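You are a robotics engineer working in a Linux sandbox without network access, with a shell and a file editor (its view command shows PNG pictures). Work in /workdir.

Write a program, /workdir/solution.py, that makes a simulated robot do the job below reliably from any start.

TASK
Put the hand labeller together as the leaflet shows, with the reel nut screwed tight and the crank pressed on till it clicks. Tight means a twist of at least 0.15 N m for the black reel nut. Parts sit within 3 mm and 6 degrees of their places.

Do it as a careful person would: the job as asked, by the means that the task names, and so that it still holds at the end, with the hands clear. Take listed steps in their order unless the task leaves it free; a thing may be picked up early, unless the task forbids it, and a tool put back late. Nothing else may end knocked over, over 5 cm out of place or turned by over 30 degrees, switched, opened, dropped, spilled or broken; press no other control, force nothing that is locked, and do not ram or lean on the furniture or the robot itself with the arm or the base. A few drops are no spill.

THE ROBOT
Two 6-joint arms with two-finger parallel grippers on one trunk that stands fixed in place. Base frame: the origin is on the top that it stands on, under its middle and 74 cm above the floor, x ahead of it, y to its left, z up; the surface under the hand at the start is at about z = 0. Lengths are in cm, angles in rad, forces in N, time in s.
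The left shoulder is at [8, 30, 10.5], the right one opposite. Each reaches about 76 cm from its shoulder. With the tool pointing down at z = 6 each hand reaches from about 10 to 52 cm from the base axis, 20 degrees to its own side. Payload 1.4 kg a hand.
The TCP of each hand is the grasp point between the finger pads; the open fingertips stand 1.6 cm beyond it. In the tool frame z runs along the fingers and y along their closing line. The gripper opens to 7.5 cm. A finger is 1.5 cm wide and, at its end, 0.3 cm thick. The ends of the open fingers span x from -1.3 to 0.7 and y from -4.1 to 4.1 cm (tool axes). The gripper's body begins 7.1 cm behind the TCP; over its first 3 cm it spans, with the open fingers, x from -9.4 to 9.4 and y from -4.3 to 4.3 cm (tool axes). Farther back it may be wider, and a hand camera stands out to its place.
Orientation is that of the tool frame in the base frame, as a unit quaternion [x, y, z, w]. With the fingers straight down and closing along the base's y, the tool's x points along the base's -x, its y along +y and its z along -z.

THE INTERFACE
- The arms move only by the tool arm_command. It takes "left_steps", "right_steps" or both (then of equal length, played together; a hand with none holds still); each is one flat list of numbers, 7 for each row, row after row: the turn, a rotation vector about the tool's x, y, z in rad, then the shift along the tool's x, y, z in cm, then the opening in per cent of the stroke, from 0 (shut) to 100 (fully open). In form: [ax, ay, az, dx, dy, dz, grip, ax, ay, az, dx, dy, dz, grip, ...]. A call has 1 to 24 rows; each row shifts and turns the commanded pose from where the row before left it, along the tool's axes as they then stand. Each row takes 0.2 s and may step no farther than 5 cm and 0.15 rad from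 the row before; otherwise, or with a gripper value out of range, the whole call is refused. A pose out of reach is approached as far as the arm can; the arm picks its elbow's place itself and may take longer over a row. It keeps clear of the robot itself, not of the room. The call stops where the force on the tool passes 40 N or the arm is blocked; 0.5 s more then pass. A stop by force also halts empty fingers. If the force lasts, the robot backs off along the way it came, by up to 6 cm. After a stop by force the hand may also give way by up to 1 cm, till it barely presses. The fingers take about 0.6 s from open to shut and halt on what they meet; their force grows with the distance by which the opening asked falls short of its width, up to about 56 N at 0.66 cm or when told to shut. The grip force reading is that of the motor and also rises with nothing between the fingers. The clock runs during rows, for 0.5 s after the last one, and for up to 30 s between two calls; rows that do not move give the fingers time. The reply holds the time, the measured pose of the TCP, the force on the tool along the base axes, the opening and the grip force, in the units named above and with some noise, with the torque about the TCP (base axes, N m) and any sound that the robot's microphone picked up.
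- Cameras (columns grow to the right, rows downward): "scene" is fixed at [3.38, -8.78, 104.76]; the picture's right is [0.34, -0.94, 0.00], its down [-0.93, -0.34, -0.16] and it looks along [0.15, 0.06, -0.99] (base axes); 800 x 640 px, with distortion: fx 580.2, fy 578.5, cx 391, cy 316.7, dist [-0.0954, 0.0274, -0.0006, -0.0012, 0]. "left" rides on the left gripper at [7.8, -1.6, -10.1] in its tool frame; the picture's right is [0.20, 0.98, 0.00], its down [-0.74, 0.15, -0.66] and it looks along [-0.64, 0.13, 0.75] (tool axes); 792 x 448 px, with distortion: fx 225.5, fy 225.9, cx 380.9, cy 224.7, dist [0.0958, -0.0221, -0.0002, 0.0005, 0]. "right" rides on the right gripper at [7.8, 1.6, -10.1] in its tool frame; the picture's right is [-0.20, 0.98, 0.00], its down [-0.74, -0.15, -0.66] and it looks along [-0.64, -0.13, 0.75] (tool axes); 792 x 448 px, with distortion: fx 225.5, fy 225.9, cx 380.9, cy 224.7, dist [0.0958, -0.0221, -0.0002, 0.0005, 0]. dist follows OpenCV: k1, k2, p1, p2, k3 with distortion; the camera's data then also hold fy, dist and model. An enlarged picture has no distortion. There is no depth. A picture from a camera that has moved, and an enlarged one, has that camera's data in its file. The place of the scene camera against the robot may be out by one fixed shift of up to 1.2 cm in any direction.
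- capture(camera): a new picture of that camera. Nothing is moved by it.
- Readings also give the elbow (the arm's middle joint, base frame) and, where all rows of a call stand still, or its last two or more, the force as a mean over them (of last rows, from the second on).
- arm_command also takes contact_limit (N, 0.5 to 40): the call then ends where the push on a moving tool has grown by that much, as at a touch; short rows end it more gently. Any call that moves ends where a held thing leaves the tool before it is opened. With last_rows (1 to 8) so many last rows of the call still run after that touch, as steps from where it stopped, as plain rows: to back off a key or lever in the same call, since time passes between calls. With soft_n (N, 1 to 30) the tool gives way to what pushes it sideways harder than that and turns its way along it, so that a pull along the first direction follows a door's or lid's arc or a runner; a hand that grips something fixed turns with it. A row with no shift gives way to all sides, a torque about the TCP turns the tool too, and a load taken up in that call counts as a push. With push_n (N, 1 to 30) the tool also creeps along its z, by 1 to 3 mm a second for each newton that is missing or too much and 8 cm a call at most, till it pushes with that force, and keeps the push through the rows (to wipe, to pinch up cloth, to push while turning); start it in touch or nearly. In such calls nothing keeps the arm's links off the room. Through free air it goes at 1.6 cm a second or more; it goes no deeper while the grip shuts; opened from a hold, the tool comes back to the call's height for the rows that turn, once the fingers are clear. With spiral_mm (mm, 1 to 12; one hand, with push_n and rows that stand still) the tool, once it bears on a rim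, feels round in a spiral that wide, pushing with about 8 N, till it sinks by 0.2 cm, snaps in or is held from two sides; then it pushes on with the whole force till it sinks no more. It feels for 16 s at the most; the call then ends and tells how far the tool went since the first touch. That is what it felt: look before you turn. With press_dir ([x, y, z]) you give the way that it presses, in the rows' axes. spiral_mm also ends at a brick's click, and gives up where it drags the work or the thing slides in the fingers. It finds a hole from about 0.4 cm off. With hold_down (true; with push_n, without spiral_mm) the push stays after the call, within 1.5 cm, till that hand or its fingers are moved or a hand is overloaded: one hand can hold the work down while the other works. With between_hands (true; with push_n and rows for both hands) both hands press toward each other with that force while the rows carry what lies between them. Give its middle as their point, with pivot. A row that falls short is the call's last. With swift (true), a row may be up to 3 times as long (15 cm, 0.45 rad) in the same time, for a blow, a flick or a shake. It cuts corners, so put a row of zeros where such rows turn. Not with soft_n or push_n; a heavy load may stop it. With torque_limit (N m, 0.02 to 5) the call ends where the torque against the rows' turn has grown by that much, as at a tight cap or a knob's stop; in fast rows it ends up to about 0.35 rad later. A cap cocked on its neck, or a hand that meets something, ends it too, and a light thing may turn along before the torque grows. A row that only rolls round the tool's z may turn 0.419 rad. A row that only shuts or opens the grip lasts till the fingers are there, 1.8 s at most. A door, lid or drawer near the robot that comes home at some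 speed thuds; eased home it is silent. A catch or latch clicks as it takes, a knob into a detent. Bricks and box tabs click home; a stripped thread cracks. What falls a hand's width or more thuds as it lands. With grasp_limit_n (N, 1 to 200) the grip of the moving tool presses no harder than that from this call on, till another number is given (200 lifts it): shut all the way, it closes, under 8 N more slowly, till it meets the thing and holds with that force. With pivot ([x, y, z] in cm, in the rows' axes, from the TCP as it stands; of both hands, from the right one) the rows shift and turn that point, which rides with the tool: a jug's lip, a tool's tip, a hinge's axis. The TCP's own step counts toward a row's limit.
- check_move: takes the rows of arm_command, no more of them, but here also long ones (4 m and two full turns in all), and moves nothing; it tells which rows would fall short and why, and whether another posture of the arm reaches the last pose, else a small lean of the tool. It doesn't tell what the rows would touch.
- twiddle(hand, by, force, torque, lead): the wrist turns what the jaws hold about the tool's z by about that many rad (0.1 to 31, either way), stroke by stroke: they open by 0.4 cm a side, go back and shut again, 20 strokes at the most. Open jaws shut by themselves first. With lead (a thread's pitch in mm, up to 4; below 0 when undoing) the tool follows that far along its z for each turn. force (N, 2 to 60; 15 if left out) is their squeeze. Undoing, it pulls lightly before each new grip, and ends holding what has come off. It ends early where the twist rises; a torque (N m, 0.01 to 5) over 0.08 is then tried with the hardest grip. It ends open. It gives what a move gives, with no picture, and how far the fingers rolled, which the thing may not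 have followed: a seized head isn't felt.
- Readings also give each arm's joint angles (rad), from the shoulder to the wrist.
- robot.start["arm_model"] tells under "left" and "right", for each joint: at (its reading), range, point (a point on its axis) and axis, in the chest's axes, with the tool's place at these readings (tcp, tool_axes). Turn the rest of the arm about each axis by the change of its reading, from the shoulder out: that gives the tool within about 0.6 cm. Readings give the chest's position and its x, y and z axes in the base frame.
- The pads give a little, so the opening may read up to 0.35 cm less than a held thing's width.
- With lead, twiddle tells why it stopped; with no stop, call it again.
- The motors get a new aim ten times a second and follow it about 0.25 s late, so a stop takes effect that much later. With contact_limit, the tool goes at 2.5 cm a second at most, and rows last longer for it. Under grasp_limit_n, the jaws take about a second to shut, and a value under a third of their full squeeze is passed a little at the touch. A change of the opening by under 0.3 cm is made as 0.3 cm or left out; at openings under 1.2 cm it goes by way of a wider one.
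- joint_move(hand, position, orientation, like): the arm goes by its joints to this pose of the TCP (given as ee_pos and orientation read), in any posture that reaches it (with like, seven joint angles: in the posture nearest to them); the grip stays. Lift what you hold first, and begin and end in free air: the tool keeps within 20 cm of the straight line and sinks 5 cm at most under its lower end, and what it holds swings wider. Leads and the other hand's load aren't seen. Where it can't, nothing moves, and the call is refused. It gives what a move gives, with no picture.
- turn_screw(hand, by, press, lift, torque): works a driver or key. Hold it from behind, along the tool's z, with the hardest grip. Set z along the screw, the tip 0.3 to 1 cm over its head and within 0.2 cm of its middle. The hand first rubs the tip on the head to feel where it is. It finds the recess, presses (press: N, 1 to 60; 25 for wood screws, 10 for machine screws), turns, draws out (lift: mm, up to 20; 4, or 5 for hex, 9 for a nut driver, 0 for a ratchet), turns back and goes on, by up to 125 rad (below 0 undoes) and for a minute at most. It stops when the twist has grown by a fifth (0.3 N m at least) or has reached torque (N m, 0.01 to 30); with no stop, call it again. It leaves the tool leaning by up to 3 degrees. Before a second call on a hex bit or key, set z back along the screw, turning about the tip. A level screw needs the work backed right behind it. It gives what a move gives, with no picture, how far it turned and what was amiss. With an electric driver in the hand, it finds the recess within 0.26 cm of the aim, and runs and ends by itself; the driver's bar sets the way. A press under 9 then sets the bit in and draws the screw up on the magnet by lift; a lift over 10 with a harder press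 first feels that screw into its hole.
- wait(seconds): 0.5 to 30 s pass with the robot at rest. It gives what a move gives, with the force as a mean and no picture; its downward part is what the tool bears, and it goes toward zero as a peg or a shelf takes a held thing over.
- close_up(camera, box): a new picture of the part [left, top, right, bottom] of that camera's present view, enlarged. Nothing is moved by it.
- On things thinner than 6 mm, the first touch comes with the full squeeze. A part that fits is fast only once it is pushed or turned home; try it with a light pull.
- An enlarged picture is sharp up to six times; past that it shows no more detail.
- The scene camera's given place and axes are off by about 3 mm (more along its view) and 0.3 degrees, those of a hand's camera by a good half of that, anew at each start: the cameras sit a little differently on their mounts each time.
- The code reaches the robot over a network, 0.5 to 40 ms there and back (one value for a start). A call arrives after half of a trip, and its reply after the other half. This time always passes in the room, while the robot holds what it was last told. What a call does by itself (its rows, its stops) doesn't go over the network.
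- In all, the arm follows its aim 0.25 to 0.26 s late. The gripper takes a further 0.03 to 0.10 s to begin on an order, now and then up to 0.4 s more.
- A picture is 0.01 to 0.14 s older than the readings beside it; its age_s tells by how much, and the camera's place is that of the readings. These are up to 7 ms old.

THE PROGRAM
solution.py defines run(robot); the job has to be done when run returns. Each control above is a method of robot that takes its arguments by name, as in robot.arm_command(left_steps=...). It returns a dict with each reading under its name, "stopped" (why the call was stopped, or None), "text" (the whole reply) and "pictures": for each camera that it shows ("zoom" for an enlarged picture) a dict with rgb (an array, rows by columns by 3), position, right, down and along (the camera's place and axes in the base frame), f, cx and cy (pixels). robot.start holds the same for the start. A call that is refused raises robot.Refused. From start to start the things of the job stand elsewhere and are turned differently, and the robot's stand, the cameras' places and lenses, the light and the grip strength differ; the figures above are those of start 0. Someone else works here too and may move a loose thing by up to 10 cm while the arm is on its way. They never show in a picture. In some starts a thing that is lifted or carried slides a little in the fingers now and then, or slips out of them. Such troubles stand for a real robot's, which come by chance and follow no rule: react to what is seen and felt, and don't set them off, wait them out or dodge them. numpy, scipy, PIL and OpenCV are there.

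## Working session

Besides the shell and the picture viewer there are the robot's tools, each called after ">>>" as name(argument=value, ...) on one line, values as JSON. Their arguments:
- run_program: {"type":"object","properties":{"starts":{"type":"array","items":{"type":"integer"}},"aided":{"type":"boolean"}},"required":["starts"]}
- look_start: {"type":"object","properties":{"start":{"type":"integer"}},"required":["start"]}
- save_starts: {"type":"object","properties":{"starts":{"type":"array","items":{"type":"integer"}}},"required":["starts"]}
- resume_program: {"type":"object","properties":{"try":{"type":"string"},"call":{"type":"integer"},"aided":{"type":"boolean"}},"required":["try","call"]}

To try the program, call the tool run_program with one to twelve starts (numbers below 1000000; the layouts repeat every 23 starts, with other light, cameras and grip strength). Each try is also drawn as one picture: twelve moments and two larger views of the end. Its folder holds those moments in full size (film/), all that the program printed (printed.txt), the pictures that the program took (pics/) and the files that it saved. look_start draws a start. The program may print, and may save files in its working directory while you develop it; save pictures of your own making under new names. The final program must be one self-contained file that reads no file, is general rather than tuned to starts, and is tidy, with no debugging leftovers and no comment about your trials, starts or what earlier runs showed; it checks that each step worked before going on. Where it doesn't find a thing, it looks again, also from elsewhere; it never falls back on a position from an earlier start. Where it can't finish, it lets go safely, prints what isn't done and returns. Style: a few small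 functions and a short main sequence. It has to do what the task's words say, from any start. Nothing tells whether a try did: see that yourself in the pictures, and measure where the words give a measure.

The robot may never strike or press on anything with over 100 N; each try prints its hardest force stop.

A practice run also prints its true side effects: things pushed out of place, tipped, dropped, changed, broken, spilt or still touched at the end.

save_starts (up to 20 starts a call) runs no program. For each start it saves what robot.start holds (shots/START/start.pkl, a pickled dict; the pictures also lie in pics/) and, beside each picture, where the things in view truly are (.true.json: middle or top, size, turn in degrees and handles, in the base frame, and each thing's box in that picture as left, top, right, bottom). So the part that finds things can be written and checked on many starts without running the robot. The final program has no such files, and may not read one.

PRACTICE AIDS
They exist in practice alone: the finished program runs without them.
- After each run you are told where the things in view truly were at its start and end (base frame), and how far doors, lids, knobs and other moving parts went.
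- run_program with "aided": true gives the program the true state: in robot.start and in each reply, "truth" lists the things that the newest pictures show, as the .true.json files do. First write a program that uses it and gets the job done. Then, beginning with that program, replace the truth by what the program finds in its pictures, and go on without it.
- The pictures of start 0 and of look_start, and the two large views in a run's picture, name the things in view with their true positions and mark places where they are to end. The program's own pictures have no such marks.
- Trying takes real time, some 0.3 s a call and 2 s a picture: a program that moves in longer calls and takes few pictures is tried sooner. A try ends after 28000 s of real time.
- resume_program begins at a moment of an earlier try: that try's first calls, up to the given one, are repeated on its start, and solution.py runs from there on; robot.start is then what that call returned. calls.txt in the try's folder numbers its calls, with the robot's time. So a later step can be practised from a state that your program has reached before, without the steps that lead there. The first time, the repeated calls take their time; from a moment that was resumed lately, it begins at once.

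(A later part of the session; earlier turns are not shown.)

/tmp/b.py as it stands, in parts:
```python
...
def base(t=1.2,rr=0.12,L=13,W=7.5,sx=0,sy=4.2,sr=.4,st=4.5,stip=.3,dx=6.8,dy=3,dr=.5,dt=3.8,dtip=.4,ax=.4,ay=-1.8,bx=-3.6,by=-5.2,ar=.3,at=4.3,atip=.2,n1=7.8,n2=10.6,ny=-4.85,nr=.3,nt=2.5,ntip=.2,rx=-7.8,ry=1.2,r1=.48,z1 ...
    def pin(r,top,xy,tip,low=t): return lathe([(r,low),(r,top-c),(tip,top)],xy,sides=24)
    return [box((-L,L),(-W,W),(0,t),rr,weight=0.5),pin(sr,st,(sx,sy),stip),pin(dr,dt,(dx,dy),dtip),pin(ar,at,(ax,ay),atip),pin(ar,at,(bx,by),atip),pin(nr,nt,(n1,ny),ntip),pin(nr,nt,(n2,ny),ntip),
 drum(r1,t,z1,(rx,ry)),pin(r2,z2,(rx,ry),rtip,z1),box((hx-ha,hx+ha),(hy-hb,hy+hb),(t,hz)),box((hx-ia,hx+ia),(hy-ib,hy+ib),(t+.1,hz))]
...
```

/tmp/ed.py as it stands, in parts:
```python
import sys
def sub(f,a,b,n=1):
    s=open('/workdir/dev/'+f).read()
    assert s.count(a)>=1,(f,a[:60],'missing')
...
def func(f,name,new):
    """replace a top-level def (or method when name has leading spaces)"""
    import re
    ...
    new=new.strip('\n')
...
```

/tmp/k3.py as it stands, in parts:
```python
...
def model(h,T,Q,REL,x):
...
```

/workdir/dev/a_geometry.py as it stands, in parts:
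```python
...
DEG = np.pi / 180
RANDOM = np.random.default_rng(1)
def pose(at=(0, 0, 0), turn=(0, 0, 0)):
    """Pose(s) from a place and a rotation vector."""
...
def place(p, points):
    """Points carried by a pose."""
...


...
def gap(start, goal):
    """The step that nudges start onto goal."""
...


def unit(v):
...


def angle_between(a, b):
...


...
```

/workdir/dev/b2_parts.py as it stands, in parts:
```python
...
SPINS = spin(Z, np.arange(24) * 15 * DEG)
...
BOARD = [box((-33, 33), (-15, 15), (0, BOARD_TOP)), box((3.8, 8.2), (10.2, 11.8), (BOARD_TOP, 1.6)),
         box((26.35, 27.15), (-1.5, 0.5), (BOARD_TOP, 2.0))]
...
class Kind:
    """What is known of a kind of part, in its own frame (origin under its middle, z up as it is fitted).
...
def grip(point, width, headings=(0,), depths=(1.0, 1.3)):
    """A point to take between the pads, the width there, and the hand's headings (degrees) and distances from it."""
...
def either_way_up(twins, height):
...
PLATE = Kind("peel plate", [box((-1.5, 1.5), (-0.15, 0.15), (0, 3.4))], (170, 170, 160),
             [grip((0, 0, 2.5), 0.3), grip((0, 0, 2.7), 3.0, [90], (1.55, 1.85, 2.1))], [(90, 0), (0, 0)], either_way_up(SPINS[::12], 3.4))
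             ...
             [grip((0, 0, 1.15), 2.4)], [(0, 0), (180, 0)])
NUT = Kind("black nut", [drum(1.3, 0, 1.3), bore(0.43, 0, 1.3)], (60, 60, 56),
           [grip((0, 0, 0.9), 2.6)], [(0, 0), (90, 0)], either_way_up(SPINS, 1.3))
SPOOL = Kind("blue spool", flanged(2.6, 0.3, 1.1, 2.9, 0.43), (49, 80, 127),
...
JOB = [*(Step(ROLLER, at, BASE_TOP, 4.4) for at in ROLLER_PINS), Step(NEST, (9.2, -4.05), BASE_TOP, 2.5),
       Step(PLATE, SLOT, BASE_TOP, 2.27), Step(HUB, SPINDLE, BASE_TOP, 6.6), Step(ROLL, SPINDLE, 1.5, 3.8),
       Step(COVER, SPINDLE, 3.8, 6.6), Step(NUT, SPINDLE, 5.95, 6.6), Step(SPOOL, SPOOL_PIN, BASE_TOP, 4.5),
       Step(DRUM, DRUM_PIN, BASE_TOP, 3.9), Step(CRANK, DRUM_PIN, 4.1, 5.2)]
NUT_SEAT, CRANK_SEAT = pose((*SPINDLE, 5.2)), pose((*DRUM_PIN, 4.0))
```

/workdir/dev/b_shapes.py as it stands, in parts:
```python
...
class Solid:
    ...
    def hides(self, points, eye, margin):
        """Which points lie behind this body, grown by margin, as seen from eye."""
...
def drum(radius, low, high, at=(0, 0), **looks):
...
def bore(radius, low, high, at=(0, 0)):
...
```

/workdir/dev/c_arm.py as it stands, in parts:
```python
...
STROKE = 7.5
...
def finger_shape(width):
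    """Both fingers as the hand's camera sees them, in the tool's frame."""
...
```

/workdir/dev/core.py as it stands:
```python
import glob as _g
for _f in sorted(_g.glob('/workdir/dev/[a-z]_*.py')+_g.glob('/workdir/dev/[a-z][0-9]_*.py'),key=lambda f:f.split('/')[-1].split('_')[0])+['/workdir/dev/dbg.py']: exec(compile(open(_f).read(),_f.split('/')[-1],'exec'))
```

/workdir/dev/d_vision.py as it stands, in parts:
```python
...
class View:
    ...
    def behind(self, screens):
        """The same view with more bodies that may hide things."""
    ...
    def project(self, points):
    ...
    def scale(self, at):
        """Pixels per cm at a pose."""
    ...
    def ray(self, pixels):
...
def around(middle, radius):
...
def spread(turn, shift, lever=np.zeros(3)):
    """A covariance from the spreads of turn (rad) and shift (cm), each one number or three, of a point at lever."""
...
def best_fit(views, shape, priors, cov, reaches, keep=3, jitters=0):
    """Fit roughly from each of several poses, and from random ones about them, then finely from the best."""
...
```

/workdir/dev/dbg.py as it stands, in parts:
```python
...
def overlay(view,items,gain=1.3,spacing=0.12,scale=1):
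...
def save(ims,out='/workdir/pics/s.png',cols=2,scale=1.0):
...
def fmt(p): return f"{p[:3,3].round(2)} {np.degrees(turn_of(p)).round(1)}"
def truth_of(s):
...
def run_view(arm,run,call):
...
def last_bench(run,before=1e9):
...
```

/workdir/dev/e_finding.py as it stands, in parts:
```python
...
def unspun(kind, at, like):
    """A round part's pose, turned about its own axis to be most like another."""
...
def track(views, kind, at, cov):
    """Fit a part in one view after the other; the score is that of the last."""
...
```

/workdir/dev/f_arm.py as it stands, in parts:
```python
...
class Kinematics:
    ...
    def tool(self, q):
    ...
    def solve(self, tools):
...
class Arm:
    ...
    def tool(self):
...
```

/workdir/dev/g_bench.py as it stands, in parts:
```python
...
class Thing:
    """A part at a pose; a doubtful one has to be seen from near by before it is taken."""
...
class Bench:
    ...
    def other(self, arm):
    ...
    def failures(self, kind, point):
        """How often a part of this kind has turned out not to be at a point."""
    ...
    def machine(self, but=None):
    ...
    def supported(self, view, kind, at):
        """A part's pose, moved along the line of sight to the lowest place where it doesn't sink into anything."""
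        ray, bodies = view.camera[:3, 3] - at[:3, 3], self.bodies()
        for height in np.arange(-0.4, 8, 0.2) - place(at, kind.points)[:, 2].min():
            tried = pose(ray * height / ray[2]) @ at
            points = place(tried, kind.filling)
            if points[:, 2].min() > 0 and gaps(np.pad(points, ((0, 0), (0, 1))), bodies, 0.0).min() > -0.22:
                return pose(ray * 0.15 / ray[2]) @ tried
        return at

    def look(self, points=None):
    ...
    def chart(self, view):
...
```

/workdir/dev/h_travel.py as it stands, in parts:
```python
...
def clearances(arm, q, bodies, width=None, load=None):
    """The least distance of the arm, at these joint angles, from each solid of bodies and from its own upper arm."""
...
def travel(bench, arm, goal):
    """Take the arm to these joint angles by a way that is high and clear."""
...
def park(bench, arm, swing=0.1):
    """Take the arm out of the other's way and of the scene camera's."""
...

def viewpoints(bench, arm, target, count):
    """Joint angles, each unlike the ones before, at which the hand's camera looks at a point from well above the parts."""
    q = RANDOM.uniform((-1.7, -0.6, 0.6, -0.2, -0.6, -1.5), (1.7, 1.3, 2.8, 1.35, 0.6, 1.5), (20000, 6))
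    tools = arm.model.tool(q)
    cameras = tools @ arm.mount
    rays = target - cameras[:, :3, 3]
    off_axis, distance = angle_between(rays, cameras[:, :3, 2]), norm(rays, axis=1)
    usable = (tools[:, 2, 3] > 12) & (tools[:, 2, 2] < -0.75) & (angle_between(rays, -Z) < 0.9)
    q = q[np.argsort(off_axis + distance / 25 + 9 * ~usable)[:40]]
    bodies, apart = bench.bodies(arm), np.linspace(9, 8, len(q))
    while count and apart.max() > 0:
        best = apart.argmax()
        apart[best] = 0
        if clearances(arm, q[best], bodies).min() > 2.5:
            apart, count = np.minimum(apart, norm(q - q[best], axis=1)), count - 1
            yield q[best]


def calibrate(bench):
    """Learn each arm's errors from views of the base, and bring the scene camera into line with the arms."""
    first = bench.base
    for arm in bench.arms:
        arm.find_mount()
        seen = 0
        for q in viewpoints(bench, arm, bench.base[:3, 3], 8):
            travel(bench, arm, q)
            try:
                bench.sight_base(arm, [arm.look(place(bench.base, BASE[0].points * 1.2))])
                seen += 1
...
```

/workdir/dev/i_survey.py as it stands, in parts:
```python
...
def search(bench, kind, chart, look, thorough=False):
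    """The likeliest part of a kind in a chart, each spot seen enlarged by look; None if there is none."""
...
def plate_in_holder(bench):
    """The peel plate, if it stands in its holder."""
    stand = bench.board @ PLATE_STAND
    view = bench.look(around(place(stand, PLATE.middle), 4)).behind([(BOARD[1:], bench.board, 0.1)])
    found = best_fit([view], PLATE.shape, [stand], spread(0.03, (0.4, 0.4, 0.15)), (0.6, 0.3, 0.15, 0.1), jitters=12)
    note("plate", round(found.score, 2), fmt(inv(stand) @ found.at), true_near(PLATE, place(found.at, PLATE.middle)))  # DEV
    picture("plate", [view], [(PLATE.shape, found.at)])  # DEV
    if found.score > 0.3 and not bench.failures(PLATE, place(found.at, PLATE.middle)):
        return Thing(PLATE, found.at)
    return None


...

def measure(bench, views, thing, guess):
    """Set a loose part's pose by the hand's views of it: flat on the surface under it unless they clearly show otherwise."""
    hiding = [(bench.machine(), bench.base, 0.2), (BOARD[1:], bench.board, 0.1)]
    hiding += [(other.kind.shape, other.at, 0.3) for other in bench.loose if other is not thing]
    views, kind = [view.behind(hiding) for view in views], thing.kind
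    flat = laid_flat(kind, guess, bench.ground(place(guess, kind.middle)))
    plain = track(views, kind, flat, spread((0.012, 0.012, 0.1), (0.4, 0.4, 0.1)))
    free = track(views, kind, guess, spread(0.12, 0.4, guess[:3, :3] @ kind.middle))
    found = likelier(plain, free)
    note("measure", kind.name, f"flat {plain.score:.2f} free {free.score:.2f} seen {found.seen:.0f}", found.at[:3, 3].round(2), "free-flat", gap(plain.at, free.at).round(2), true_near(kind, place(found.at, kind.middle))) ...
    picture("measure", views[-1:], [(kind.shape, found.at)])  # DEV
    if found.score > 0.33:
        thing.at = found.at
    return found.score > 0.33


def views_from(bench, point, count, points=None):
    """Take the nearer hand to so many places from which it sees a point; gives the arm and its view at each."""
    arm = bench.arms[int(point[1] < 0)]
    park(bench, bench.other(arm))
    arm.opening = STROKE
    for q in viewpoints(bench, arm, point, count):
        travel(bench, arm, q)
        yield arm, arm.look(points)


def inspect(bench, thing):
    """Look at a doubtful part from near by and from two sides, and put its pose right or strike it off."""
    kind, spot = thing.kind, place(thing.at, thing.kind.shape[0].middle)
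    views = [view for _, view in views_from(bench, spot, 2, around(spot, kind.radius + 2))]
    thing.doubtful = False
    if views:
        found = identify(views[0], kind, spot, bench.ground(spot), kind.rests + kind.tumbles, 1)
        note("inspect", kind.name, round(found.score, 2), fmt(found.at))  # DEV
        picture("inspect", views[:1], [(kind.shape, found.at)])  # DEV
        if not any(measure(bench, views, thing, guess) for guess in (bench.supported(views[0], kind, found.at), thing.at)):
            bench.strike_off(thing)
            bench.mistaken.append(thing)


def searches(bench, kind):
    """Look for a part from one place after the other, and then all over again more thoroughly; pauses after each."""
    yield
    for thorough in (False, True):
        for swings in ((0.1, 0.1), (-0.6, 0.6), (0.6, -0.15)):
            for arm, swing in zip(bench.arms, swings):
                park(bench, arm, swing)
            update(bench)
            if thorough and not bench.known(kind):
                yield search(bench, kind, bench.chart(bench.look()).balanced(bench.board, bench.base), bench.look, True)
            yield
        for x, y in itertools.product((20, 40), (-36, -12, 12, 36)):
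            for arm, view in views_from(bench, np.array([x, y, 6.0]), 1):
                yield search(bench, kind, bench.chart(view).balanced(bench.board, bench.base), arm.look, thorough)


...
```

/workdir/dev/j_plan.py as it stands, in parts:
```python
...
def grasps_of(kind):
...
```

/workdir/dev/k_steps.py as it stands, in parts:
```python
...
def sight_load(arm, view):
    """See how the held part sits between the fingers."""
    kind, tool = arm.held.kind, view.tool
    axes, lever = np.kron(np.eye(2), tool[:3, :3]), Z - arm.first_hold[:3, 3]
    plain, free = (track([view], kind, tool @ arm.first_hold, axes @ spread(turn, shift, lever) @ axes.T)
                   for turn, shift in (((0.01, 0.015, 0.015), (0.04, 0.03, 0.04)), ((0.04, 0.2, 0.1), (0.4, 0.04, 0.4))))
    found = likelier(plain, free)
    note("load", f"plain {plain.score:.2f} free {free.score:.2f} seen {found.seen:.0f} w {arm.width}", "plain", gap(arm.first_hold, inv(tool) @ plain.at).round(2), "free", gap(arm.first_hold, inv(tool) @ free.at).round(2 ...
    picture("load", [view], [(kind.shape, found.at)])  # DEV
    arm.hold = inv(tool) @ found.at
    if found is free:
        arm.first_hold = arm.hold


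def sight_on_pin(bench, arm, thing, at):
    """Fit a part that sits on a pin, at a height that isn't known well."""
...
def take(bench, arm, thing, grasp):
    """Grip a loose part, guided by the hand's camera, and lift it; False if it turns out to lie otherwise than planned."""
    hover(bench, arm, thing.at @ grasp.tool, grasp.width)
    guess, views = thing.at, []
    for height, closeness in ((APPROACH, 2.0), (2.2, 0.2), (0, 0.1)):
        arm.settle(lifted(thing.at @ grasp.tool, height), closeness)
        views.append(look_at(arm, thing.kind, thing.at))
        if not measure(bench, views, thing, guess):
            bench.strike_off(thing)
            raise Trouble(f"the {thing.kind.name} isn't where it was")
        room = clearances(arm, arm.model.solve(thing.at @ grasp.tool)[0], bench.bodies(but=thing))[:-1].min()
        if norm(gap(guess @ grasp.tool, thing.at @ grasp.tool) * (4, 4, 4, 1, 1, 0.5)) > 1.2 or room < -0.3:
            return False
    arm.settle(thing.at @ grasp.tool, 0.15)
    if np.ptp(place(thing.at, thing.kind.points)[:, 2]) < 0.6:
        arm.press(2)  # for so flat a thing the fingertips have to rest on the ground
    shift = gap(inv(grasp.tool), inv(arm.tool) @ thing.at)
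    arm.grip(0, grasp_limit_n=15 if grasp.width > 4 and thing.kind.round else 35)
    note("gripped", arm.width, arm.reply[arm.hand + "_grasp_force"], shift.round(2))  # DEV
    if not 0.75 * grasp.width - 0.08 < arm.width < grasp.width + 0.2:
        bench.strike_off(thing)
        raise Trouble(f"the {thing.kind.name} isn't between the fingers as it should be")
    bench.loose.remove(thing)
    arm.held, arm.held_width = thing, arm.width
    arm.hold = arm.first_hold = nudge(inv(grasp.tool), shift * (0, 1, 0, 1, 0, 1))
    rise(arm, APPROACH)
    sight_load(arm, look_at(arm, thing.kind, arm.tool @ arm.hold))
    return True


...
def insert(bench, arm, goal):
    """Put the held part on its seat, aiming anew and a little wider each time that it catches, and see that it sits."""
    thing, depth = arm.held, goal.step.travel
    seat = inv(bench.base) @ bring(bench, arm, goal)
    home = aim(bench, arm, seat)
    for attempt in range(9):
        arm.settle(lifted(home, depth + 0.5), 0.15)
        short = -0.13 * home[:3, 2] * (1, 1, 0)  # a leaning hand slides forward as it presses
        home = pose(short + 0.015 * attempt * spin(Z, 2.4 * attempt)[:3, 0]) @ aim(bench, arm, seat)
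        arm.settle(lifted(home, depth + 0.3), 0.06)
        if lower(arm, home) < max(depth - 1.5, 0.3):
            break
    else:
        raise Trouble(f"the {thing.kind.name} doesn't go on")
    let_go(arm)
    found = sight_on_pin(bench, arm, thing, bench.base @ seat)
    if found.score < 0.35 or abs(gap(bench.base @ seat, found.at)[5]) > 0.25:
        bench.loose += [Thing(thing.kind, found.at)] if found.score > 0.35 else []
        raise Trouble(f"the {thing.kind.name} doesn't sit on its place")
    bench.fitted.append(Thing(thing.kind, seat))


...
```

View /workdir/pics/s.png

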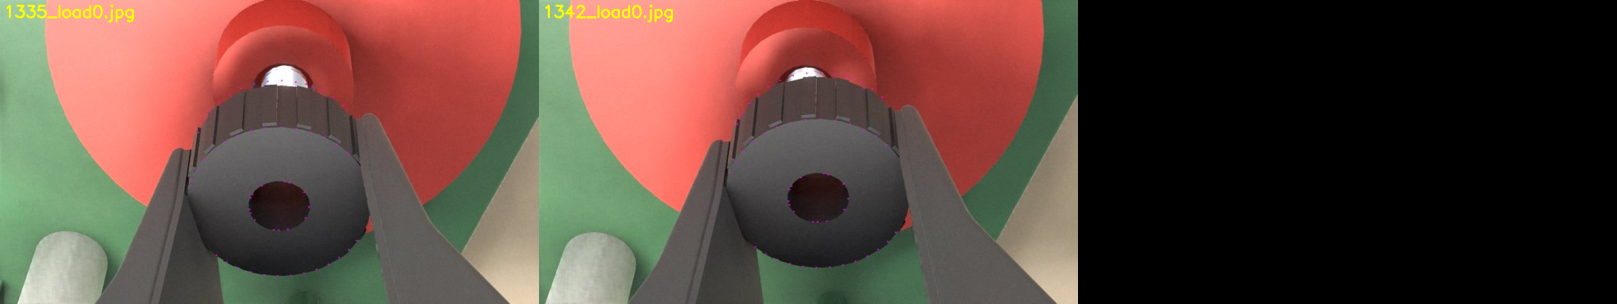

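```bash
cd /workdir && cat > /tmp/t9.py <<'E'
exec(open('/workdir/dev/core.py').read())
b=last_bench('025_start4',1640); arm=b.arms[1]; arm.width=4.1
v=run_view(arm,'025_start4',1630); at=b.base@NUT_SEAT
v=v.behind([]); f=track([v],NUT,at,spread((0.03,0.03,0.1),(0.08,0.08,0.5)))
c=v.project(place(f.at,NUT.middle)).astype(int); 
def crop(v,at,items):
    c=v.project(place(at,NUT.middle)); r=int(v.scale(at)*1.9); k=700/(2*r)
    im=overlay(v,items,1.8,0.15,k); c=(c*k).astype(int); im=np.pad(im,((350,350),(350,350),(0,0)))
    return im[c[1]:c[1]+700,c[0]:c[0]+700]
ims=[crop(v,f.at,[(NUT.shape,f.at)])]
arm.width=2.47; v=run_view(arm,'025_start4',1335); g=[x for x in grasps_of(NUT) if x.tool[2,2]<-.999][0]
f=track([v],NUT,v.tool@inv(g.tool),spread(0.02,0.3)); ims.append(crop(v,f.at,[(NUT.shape,f.at)])); print(fmt(inv(v.tool)@f.at),fmt(inv(g.tool)))
save(ims)
E
python3 /tmp/t9.py
```

```text
[0.02 0.   1.68] [ -0.  179.7  -0.4] [0.  0.  1.9] [  -0. -180.   -0.]
```

View /workdir/pics/s.png

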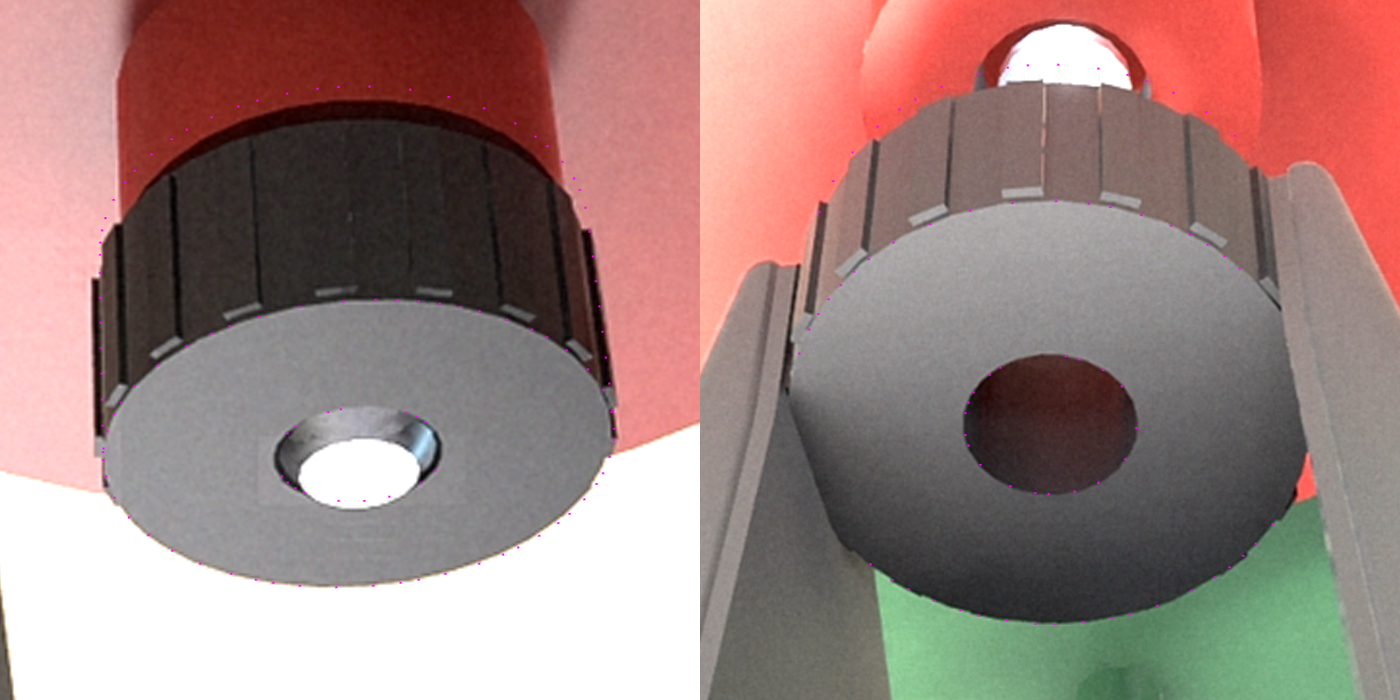

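```bash
cd /workdir && grep -h "nut" runs/025_start[059]/log.txt | grep "measure" | cut -c1-60 | head; cat > /tmp/t9.py <<'E'
exec(open('/workdir/dev/core.py').read())
print([t for t in truth_of(0) if 'nut' in t['name']][0])
data=[]
for run in ('025_start4','025_start0','025_start5'):
    L=open(f'runs/{run}/log.txt').read().split('\n'); b=last_bench(run)
    for i,l in enumerate(L):
        if 'plan black nut' in l and 'seat' in l:
            arm=b.arms['right' in l]; ms=[int(x[1:].split()[0]) for x in L[i:i+12] if 'measure black nut' in x]
            x=[x for x in L[i:i+12] if 'measure black nut' in x][-1]; p=np.array(x.split('[')[2].split(']')[0].split(),float)
            arm.width=4.1; data+=[(run_view(arm,run,m),pose(p)) for m in ms[-2:]]; break
for R,z0,rb in [(1.3,0,.43),(1.3,.1,.43),(1.3,.15,.43),(1.3,.2,.43),(1.3,.25,.43),(1.3,.2,.42),(1.3,.2,.41),(1.3,.2,.44),(1.3,.2,.45)]:
    sh=[drum(R,z0,1.3),bore(rb,z0,1.3)]
    fs=[best_fit([v],sh,[p],spread(0.004,0.25),(0.3,0.15,0.07,0.05),jitters=3) for v,p in data]
    print(R,z0,rb,np.array([f.score for f in fs]).round(2),np.array([f.at[2,3] for f in fs]).round(2))
E
python3 /tmp/t9.py
```

```text
[243 t301 r357] measure black nut flat 0.63 free 0.66 seen 1
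[246 t304 r360] measure black nut flat 0.61 free 0.62 seen 1
[248 t305 r362] measure black nut flat 0.64 free 0.64 seen 1
[261 t305 r372] measure black nut flat 0.62 free 0.62 seen 1
[263 t307 r374] measure black nut flat 0.59 free 0.63 seen 1
[265 t309 r377] measure black nut flat 0.63 free 0.60 seen 1
[1304 t2562 r2980] measure black nut flat 0.66 free 0.65 see
[1306 t2564 r2982] measure black nut flat 0.61 free 0.62 see
[1308 t2565 r2984] measure black nut flat 0.64 free 0.63 see
{'name': 'black reel nut', 'centre': [39.3, 3.4, 1.5], 'size': [2.6, 2.6, 1.3], 'yaw': -45.0, 'tilt': 0, 'foot_top_z': [0.8, 2.1], 'box': [785, 32, 831, 87]}
1.3 0 0.43 [0.47 0.51 0.57 0.57 0.63 0.63] [0.06 0.01 0.81 0.78 0.72 0.72]
1.3 0.1 0.43 [0.5  0.5  0.57 0.58 0.61 0.62] [0.03 0.01 0.83 0.79 0.74 0.73]
1.3 0.15 0.43 [0.52 0.52 0.57 0.61 0.59 0.61] [0.03 0.01 0.85 0.79 0.73 0.72]
1.3 0.2 0.43 [0.52 0.53 0.58 0.6  0.59 0.63] [0.07 0.02 0.81 0.78 0.72 0.72]
1.3 0.25 0.43 [0.49 0.5  0.57 0.57 0.59 0.61] [0.08 0.03 0.81 0.79 0.73 0.73]
1.3 0.2 0.42 [0.45 0.44 0.51 0.55 0.52 0.54] [0.09 0.04 0.85 0.79 0.73 0.73]
1.3 0.2 0.41 [0.39 0.4  0.4  0.43 0.44 0.48] [0.11 0.07 0.95 0.81 0.72 0.72]
1.3 0.2 0.44 [0.48 0.49 0.58 0.59 0.58 0.61] [0.06 0.01 0.79 0.77 0.7  0.71]
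1.3 0.2 0.45 [0.39 0.42 0.5  0.49 0.48 0.51] [0.05 0.01 0.8  0.77 0.71 0.71]
```

```bash
cd /workdir && cat > /tmp/t10.py <<'E'
import re,glob,numpy as np
np.set_printoptions(precision=2,suppress=True)
rows={}
for d in sorted(glob.glob('runs/02[25]_*')):
    L=open(d+'/log.txt').read().split('\n'); raw=open(d+'/raw.txt').read().split('\n')
    pos={int(l.split()[0]):np.array(eval(l.split('-> ')[1].split(' F')[0])) for l in raw if '-> [' in l}
    for i,l in enumerate(L):
        if '] gripped' in l and 'load' in L[i+1]:
            n=int(l[1:].split()[0]); prev=max(k for k in pos if k<n)
            m=L[i-1]; kind=' '.join(m.split('] ')[1].split()[1:3]).replace(' flat','')
            v=[np.array(x.split(),float) for x in re.findall(r'\[([-\d. e]+)\]',L[i+1])]
            e=[np.array(x.split(),float) for x in re.findall(r'err\[([-\d. e]+)\]',m)]
            if len(v)<3 or not e: continue
            rows.setdefault(kind,[]).append(np.r_[(pos[n]-pos[prev])[2],v[0][3:],v[1][[1,3,5]],e[0][2],v[2][2]])
for k,r in rows.items():
    r=np.array(r); print(f'{k:14s}',len(r),'dz, plain xyz, free ry x z, errz measure, errz load',np.median(r,0),r.std(0))
print(np.array(rows['black nut']))
E
python3 /tmp/t10.py
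```

```text
white roller   16 dz, plain xyz, free ry x z, errz measure, errz load [-0.03 -0.01  0.   -0.03  0.   -0.04 -0.08  0.06  0.08] [0.05 0.04 0.01 0.03 0.01 0.07 0.07 0.07 0.07]
orange nest    9 dz, plain xyz, free ry x z, errz measure, errz load [-0.02  0.02 -0.01 -0.01  0.    0.03  0.02 -0.06 -0.02] [0.08 0.06 0.01 0.05 0.01 0.07 0.08 0.04 0.07]
peel plate     8 dz, plain xyz, free ry x z, errz measure, errz load [ 0.02  0.    0.   -0.01 -0.01  0.04 -0.11 -0.07 -0.01] [0.06 0.03 0.01 0.01 0.01 0.09 0.03 0.08 0.07]
grey hub       7 dz, plain xyz, free ry x z, errz measure, errz load [-0.04 -0.04 -0.02 -0.06  0.   -0.02 -0.07  0.02  0.05] [0.05 0.08 0.   0.07 0.   0.08 0.08 0.05 0.05]
label roll     7 dz, plain xyz, free ry x z, errz measure, errz load [-0.07 -0.03 -0.01 -0.08  0.    0.03 -0.12  0.04  0.06] [0.07 0.06 0.01 0.06 0.01 0.06 0.08 0.05 0.04]
red cover      7 dz, plain xyz, free ry x z, errz measure, errz load [-0.02 -0.01 -0.02 -0.02  0.   -0.01 -0.04  0.05  0.1 ] [0.03 0.06 0.02 0.02 0.13 0.13 0.02 0.04 0.06]
black nut      8 dz, plain xyz, free ry x z, errz measure, errz load [-0.1  -0.06 -0.01 -0.06 -0.04 -0.23  0.09 -0.08 -0.04] [0.08 0.05 0.01 0.04 0.15 0.14 0.19 0.02 0.1 ]
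blue spool     7 dz, plain xyz, free ry x z, errz measure, errz load [-0.04 -0.04  0.01 -0.03  0.   -0.05 -0.03 -0.01  0.05] [0.06 0.04 0.01 0.05 0.   0.04 0.06 0.04 0.06]
black drum     7 dz, plain xyz, free ry x z, errz measure, errz load [-0.05 -0.03 -0.03 -0.06  0.   -0.02 -0.07 -0.02  0.03] [0.04 0.07 0.03 0.03 0.01 0.07 0.04 0.06 0.07]
crank          8 dz, plain xyz, free ry x z, errz measure, errz load [-0.04 -0.02 -0.01 -0.02  0.   -0.04 -0.11 -0.03 -0.01] [0.07 0.05 0.01 0.04 0.02 0.13 0.11 0.12 0.06]
[[-0.18 -0.11  0.01 -0.08 -0.48 -0.18 -0.41 -0.08 -0.11]
 [ 0.   -0.1  -0.01 -0.08 -0.04 -0.3   0.13 -0.06  0.07]
 [-0.12 -0.07  0.01 -0.07 -0.04 -0.21  0.07 -0.12 -0.04]
 [-0.08 -0.03 -0.01 -0.03 -0.04 -0.25  0.2  -0.07  0.01]
 [ 0.02  0.06 -0.01  0.03  0.01  0.11 -0.03 -0.1  -0.04]
 [-0.14 -0.09 -0.02 -0.1  -0.04 -0.21  0.01 -0.07 -0.11]
 [-0.14 -0.    0.   -0.   -0.05 -0.39  0.11 -0.12 -0.27]
 [ 0.02 -0.05 -0.   -0.04 -0.05 -0.28  0.21 -0.07  0.06]]
```

```bash
cd /workdir && cat > /tmp/t11.py <<'E'
exec(open('/workdir/dev/core.py').read())
cases=[]
b=last_bench('025_start4',215); arm=b.arms[1]; arm.width=1.85
v=run_view(arm,'025_start4',230).behind([(b.machine(),b.base,0.05)]); cases.append(('pin',v,b.base@JOB[3].seat,spread((0.03,0.03,0.1),(0.08,0.08,0.5))))
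th=[t for t in b.loose if t.kind is PLATE][0]; arm.width=1.8
cases.append(('m4',run_view(arm,'025_start4',205).behind([(BOARD[1:],b.board,.1)]),th.at,spread((0.012,0.012,0.1),(0.4,0.4,0.1))))
b=last_bench('025_start9',217); arm=b.arms[0]; arm.width=1.8; th=[t for t in b.loose if t.kind is PLATE][0]
for n in (218,220):
  v=run_view(arm,'025_start9',n).behind([(BOARD[1:],b.board,.1)])
  cases.append(('m9',v,th.at,spread((0.012,0.012,0.1),(0.4,0.4,0.1))))
  cases.append(('m9free',v,th.at,spread(0.12,0.4,th.at[:3,:3]@PLATE.middle)))
def A(v,at,cov,cap,J,keep=3):
    reach = np.clip(np.trace(cov[3:, 3:]) ** 0.5 + PLATE.radius * np.trace(cov[:3, :3]) ** 0.5 / 3, 0.25, 1.2)
    return best_fit([v], PLATE.shape, [at], cov, np.geomspace(min(reach,cap), 0.07, 4), keep, jitters=int(J * reach))
for cap,J in ((9,15),(9,45),(.4,15),(.4,45),(.3,45),(.22,45),(.22,70)):
    t0=time.time(); out=[np.array([A(v,at,cov,cap,J).score for _ in range(10)]) for n,v,at,cov in cases]
    print(cap,J,[f'{o.max():.2f}:{(o>o.max()-.06).sum()}' for o in out],round((time.time()-t0)/60,2))
E
python3 /tmp/t11.py
```

```text
9 15 ['0.31:10', '0.76:10', '0.67:6', '0.48:10', '0.40:10', '0.40:10'] 0.06
9 45 ['0.31:10', '0.76:10', '0.67:6', '0.45:10', '0.40:10', '0.39:10'] 0.13
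0.4 15 ['0.74:10', '0.76:10', '0.67:10', '0.64:8', '0.39:10', '0.61:2'] 0.06
0.4 45 ['0.74:10', '0.76:10', '0.67:10', '0.64:10', '0.61:1', '0.63:7'] 0.13
0.3 45 ['0.74:10', '0.76:10', '0.67:10', '0.65:10', '0.61:10', '0.63:9'] 0.12
0.22 45 ['0.74:10', '0.76:10', '0.67:10', '0.65:10', '0.61:10', '0.62:10'] 0.12
0.22 70 ['0.74:10', '0.76:10', '0.67:10', '0.65:10', '0.61:10', '0.62:10'] 0.18
```

```bash
cd /workdir && cat > /tmp/e3.py <<'E'
exec(open('/workdir/dev/ed.py').read())
func('e_finding.py','track','''
def track(views, kind, at, cov, drift=0.05):
    """Fit a part in one view after the other, whose places may drift by so many cm; the score is that of the last."""
    for view in views:
        doubt = np.clip(np.trace(cov[3:, 3:]) ** 0.5 + kind.radius * np.trace(cov[:3, :3]) ** 0.5 / 3, 0.25, 1.2)
        reach = min(doubt, 0.8 * np.ptp(kind.points, axis=0).min())
        found = best_fit([view], kind.shape, [at], cov, np.geomspace(reach, 0.07, 4), jitters=int(18 * doubt ** 2 / reach))
        at = found.at = unspun(kind, found.at, at)
        cov = found.cov + spread(4 * DEG * drift, drift * np.array([1, 1, 0.5]))
    return found
''')
sub('b2_parts.py','''NUT = Kind("black nut", [drum(1.3, 0, 1.3), bore(0.43, 0, 1.3)], (60, 60, 56),
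           [grip((0, 0, 0.9), 2.6)], [(0, 0), (90, 0)], either_way_up(SPINS, 1.3))''','''NUT = Kind("black nut", [drum(1.3, 0.18, 1.3), drum(0.8, 0, 0.18), bore(0.433, 0, 1.3)], (60, 60, 56),
           [grip((0, 0, 0.9), 2.6)], [(0, 0), (90, 0), (180, 0)])''')
func('h_travel.py','viewpoints','''
def viewpoints(bench, arm, target, count):
    """Joint angles, each unlike the ones before, at which the hand's camera sees a point clear of the fingers."""
    tools = arm.model.tool(RANDOM.uniform((-1.7, -0.6, 0.6, -0.2, -0.6, -1.5), (1.7, 1.3, 2.8, 1.35, 0.6, 1.5), (3000, 6)))
    sight, distances = unit(2 * X - arm.mount[:3, 3]), RANDOM.uniform(20, 34, len(tools))
    rays = tools[:, :3, :3] @ sight
    tools[:, :3, 3] = target - distances[:, None] * rays - tools[:, :3, :3] @ arm.mount[:3, 3]
    q, margin = arm.model.solve(tools)
    usable = (margin > 0.15) & (tools[:, 2, 3] > 12) & (tools[:, 2, 2] < -0.75) & (angle_between(rays, -Z) < 0.8)
    q = q[usable][np.argsort(distances[usable])[:40]]
    bodies, apart = bench.bodies(arm), np.linspace(9, 8, len(q))
    while count and apart.max(initial=0) > 0:
        best = apart.argmax()
        apart[best] = 0
        if clearances(arm, q[best], bodies).min() > 2.5:
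            apart, count = np.minimum(apart, norm(q - q[best], axis=1)), count - 1
            yield q[best]


def stations(bench, point, count):
    """Take the nearer hand to so many places from which it sees a point; gives its arm at each."""
    arm = bench.arms[int(point[1] < 0)]
    park(bench, bench.other(arm))
    arm.opening = STROKE
    for q in viewpoints(bench, arm, point, count):
        travel(bench, arm, q)
        yield arm
''')
func('i_survey.py','views_from','')
sub('i_survey.py','def measure(bench, views, thing, guess):','def measure(bench, views, thing, guess, drift=0.05):')
sub('i_survey.py','spread((0.012, 0.012, 0.1), (0.4, 0.4, 0.1)))','spread((0.012, 0.012, 0.1), (0.4, 0.4, 0.1)), drift)')
sub('i_survey.py','guess[:3, :3] @ kind.middle))','guess[:3, :3] @ kind.middle), drift)')
sub('i_survey.py','views = [view for _, view in views_from(bench, spot, 2, around(spot, kind.radius + 2))]','views = [arm.look(around(spot, kind.radius + 2)) for arm in stations(bench, spot, 2)]')
sub('i_survey.py','if not any(measure(bench, views, thing, guess) for guess in (bench.supported(views[0], kind, found.at), thing.at)):','if not any(measure(bench, views, thing, guess, 0.25) for guess in (found.at, thing.at)):')
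sub('i_survey.py','''            for arm, view in views_from(bench, np.array([x, y, 6.0]), 1):
                yield search(bench, kind, bench.chart(view).balanced''','''            for arm in stations(bench, np.array([x, y, 6.0]), 1):
                yield search(bench, kind, bench.chart(arm.look()).balanced''')
sub('i_survey.py','''    if found.score > 0.3 and not bench.failures(PLATE, place(found.at, PLATE.middle)):
        return Thing(PLATE, found.at)
    return None''','''    failures = bench.failures(PLATE, place(found.at, PLATE.middle))
    return Thing(PLATE, found.at, failures > 0) if found.score > 0.35 and failures < 2 else None''')
sub('i_survey.py','(0.6, 0.3, 0.15, 0.1), jitters=12)','(0.3, 0.15, 0.1), jitters=30)')
sub('g_bench.py','bodies, 0.0).min() > -0.22','bodies, 0.0).min() > -0.35')
sub('g_bench.py','return pose(ray * 0.15 / ray[2]) @ tried','return pose(ray * 0.2 / ray[2]) @ tried')
sub('k_steps.py','''    shift = gap(inv(grasp.tool), inv(arm.tool) @ thing.at)
    arm.grip(0, grasp_limit_n=15 if grasp.width > 4 and thing.kind.round else 35)
''','''    arm.grip(0, grasp_limit_n=15 if grasp.width > 4 and thing.kind.round else 35)
    shift = gap(inv(grasp.tool), inv(arm.tool) @ thing.at)
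''')
sub('k_steps.py','((0.01, 0.015, 0.015), (0.04, 0.03, 0.04))','((0.01, 0.015, 0.015), (0.05, 0.03, 0.08))')
sub('k_steps.py','''    found = sight_on_pin(bench, arm, thing, bench.base @ seat)
    if found.score''','''    for arm in itertools.chain([arm], stations(bench, place(bench.base @ seat, thing.kind.middle), 2)):
        found = sight_on_pin(bench, arm, thing, bench.base @ seat)
        if found.score > 0.45:
            break
    if found.score''')
sub('k_steps.py','0.015 * attempt * spin','0.022 * attempt * spin')
E
python3 /tmp/e3.py && cat > /tmp/t12.py <<'E'
exec(open('/workdir/dev/core.py').read())
for run in ('025_start4','025_start9'):
  b=last_bench(run,60)
  for arm in b.arms:
    for tgt in [b.base[:3,3],(14,31,1),(50,-20,1),(8,-10,1),(48,-45,1),(20,36,6),(40,-12,6)]:
        qs=list(viewpoints(b,arm,np.array(tgt,float),4)); 
        print(arm.hand,np.round(tgt),len(qs),np.ptp(qs,axis=0).round(1) if qs else '',[round(norm((arm.model.tool(q)@arm.mount)[:3,3]-tgt)) for q in qs])
E
python3 /tmp/t12.py
```

```text
left [ 33. -10.   1.] 4 [0.6 0.7 0.9 0.6 0.9 3.1] [24, 29, 29, 28]
left [14 31  1] 0  []
left [ 50 -20   1] 4 [0.3 0.2 0.2 0.2 0.7 3.5] [27, 28, 31, 28]
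left [  8 -10   1] 4 [0.2 0.3 0.4 0.4 0.4 1.7] [25, 25, 25, 26]
left [ 48 -45   1] 0  []
left [20 36  6] 1 [0. 0. 0. 0. 0. 0.] [21]
left [ 40 -12   6] 4 [0.4 0.3 0.8 0.7 0.9 3.5] [22, 23, 27, 30]
right [ 33. -10.   1.] 4 [0.8 0.5 0.4 0.5 1.  3. ] [24, 25, 28, 26]
right [14 31  1] 2 [0.1 0.3 0.4 0.4 0.1 1.1] [31, 34]
right [ 50 -20   1] 4 [0.6 0.4 0.6 0.6 1.1 3.6] [24, 29, 28, 28]
right [  8 -10   1] 4 [0.9 0.7 0.3 0.1 0.5 1.4] [24, 26, 29, 27]
right [ 48 -45   1] 4 [0.5 0.4 0.7 0.6 0.9 3.4] [24, 29, 29, 26]
right [20 36  6] 0  []
right [ 40 -12   6] 4 [0.6 0.5 0.6 0.5 1.  3.7] [20, 22, 20, 21]
left [28. 13.  1.] 4 [0.8 0.7 0.6 0.5 0.8 3.6] [24, 26, 27, 27]
left [14 31  1] 0  []
left [ 50 -20   1] 2 [0.  0.1 0.2 0.  0.1 2.8] [27, 28]
left [  8 -10   1] 4 [0.1 0.5 0.7 0.5 0.2 1.7] [25, 27, 27, 25]
left [ 48 -45   1] 0  []
left [20 36  6] 3 [0.4 0.5 0.1 0.  0.2 2.4] [20, 22, 20]
left [ 40 -12   6] 4 [0.4 0.4 0.6 0.5 0.8 3.3] [20, 26, 20, 27]
right [28. 13.  1.] 4 [0.5 0.7 1.1 0.9 0.9 3.5] [24, 28, 27, 30]
right [14 31  1] 1 [0. 0. 0. 0. 0. 0.] [32]
right [ 50 -20   1] 4 [0.6 0.5 0.7 0.7 0.9 3.5] [25, 27, 27, 28]
right [  8 -10   1] 4 [1.  0.3 0.4 0.  0.6 0.9] [24, 25, 25, 28]
right [ 48 -45   1] 0  []
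right [20 36  6] 0  []
right [ 40 -12   6] 4 [0.6 0.3 0.5 0.4 0.9 3.4] [20, 21, 21, 21]
```

```bash
cd /workdir && cat > /tmp/e4.py <<'E'
exec(open('/workdir/dev/ed.py').read())
func('h_travel.py','viewpoints','''
def viewpoints(bench, arm, target, count):
    """Joint angles, each unlike the ones before, at which the hand's camera sees a point clear of the fingers."""
    q = RANDOM.uniform((-1.7, -0.6, 0.6, -0.2, -0.6, -1.5), (1.7, 1.3, 2.8, 1.35, 0.6, 1.5), (30000, 6))
    tools, eye = arm.model.tool(q), arm.mount[:3, 3]
    local = place(inv(tools), target[None])[:, 0]
    off_axis, distance = angle_between(local - eye, X - eye), norm(local - eye, axis=1)
    steep = angle_between(place(tools, eye[None])[:, 0] - target, Z) < 0.9
    covered = np.any([solid.hides(local, eye, 1.5) for solid in finger_shape(STROKE)], 0)
    usable = (tools[:, 2, 3] > 12) & (tools[:, 2, 2] < -0.75) & steep & ~covered & (off_axis < 0.7)
    q = q[usable][np.argsort((off_axis + distance / 25)[usable])[:40]]
    bodies, apart = bench.bodies(arm), np.linspace(9, 8, len(q))
    while count and apart.max(initial=0) > 0:
        best = apart.argmax()
        apart[best] = 0
        if clearances(arm, q[best], bodies).min() > 2.5:
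            apart, count = np.minimum(apart, norm(q - q[best], axis=1)), count - 1
            yield q[best]
''')
E
python3 /tmp/e4.py; time python3 /tmp/t12.py | head -14
```

```text
left [ 33. -10.   1.] 4 [0.5 0.7 1.1 0.6 0.8 2.2] [30, 26, 22, 27]
left [14 31  1] 4 [2.2 0.5 0.3 0.1 0.9 0.9] [21, 32, 31, 29]
left [ 50 -20   1] 4 [0.4 0.8 0.9 0.4 0.4 2.7] [26, 52, 42, 37]
left [  8 -10   1] 4 [0.3 0.7 0.6 0.5 0.5 2.3] [24, 39, 26, 27]
left [ 48 -45   1] 0  []
left [20 36  6] 4 [0.7 0.4 0.4 0.1 0.6 1.9] [16, 27, 21, 24]
left [ 40 -12   6] 4 [0.7 0.5 0.8 0.5 0.8 2.8] [25, 29, 26, 33]
right [ 33. -10.   1.] 4 [0.7 0.4 0.4 0.4 1.1 2.9] [25, 27, 20, 28]
right [14 31  1] 4 [0.3 0.7 0.8 0.3 0.4 3. ] [36, 39, 31, 27]
right [ 50 -20   1] 4 [0.6 0.7 1.2 0.7 1.1 2.8] [26, 30, 22, 33]
right [  8 -10   1] 4 [1.1 0.4 0.5 0.4 0.9 2.7] [27, 26, 24, 27]
right [ 48 -45   1] 4 [0.7 0.7 0.9 0.5 1.  2.2] [26, 23, 31, 27]
right [20 36  6] 4 [0.6 0.6 0.6 0.2 0.7 2.7] [37, 50, 34, 43]
right [ 40 -12   6] 4 [0.5 0.7 0.9 0.5 0.5 2.8] [23, 20, 22, 16]
real	0m3.980s
user	0m3.760s
sys	0m0.533s
```

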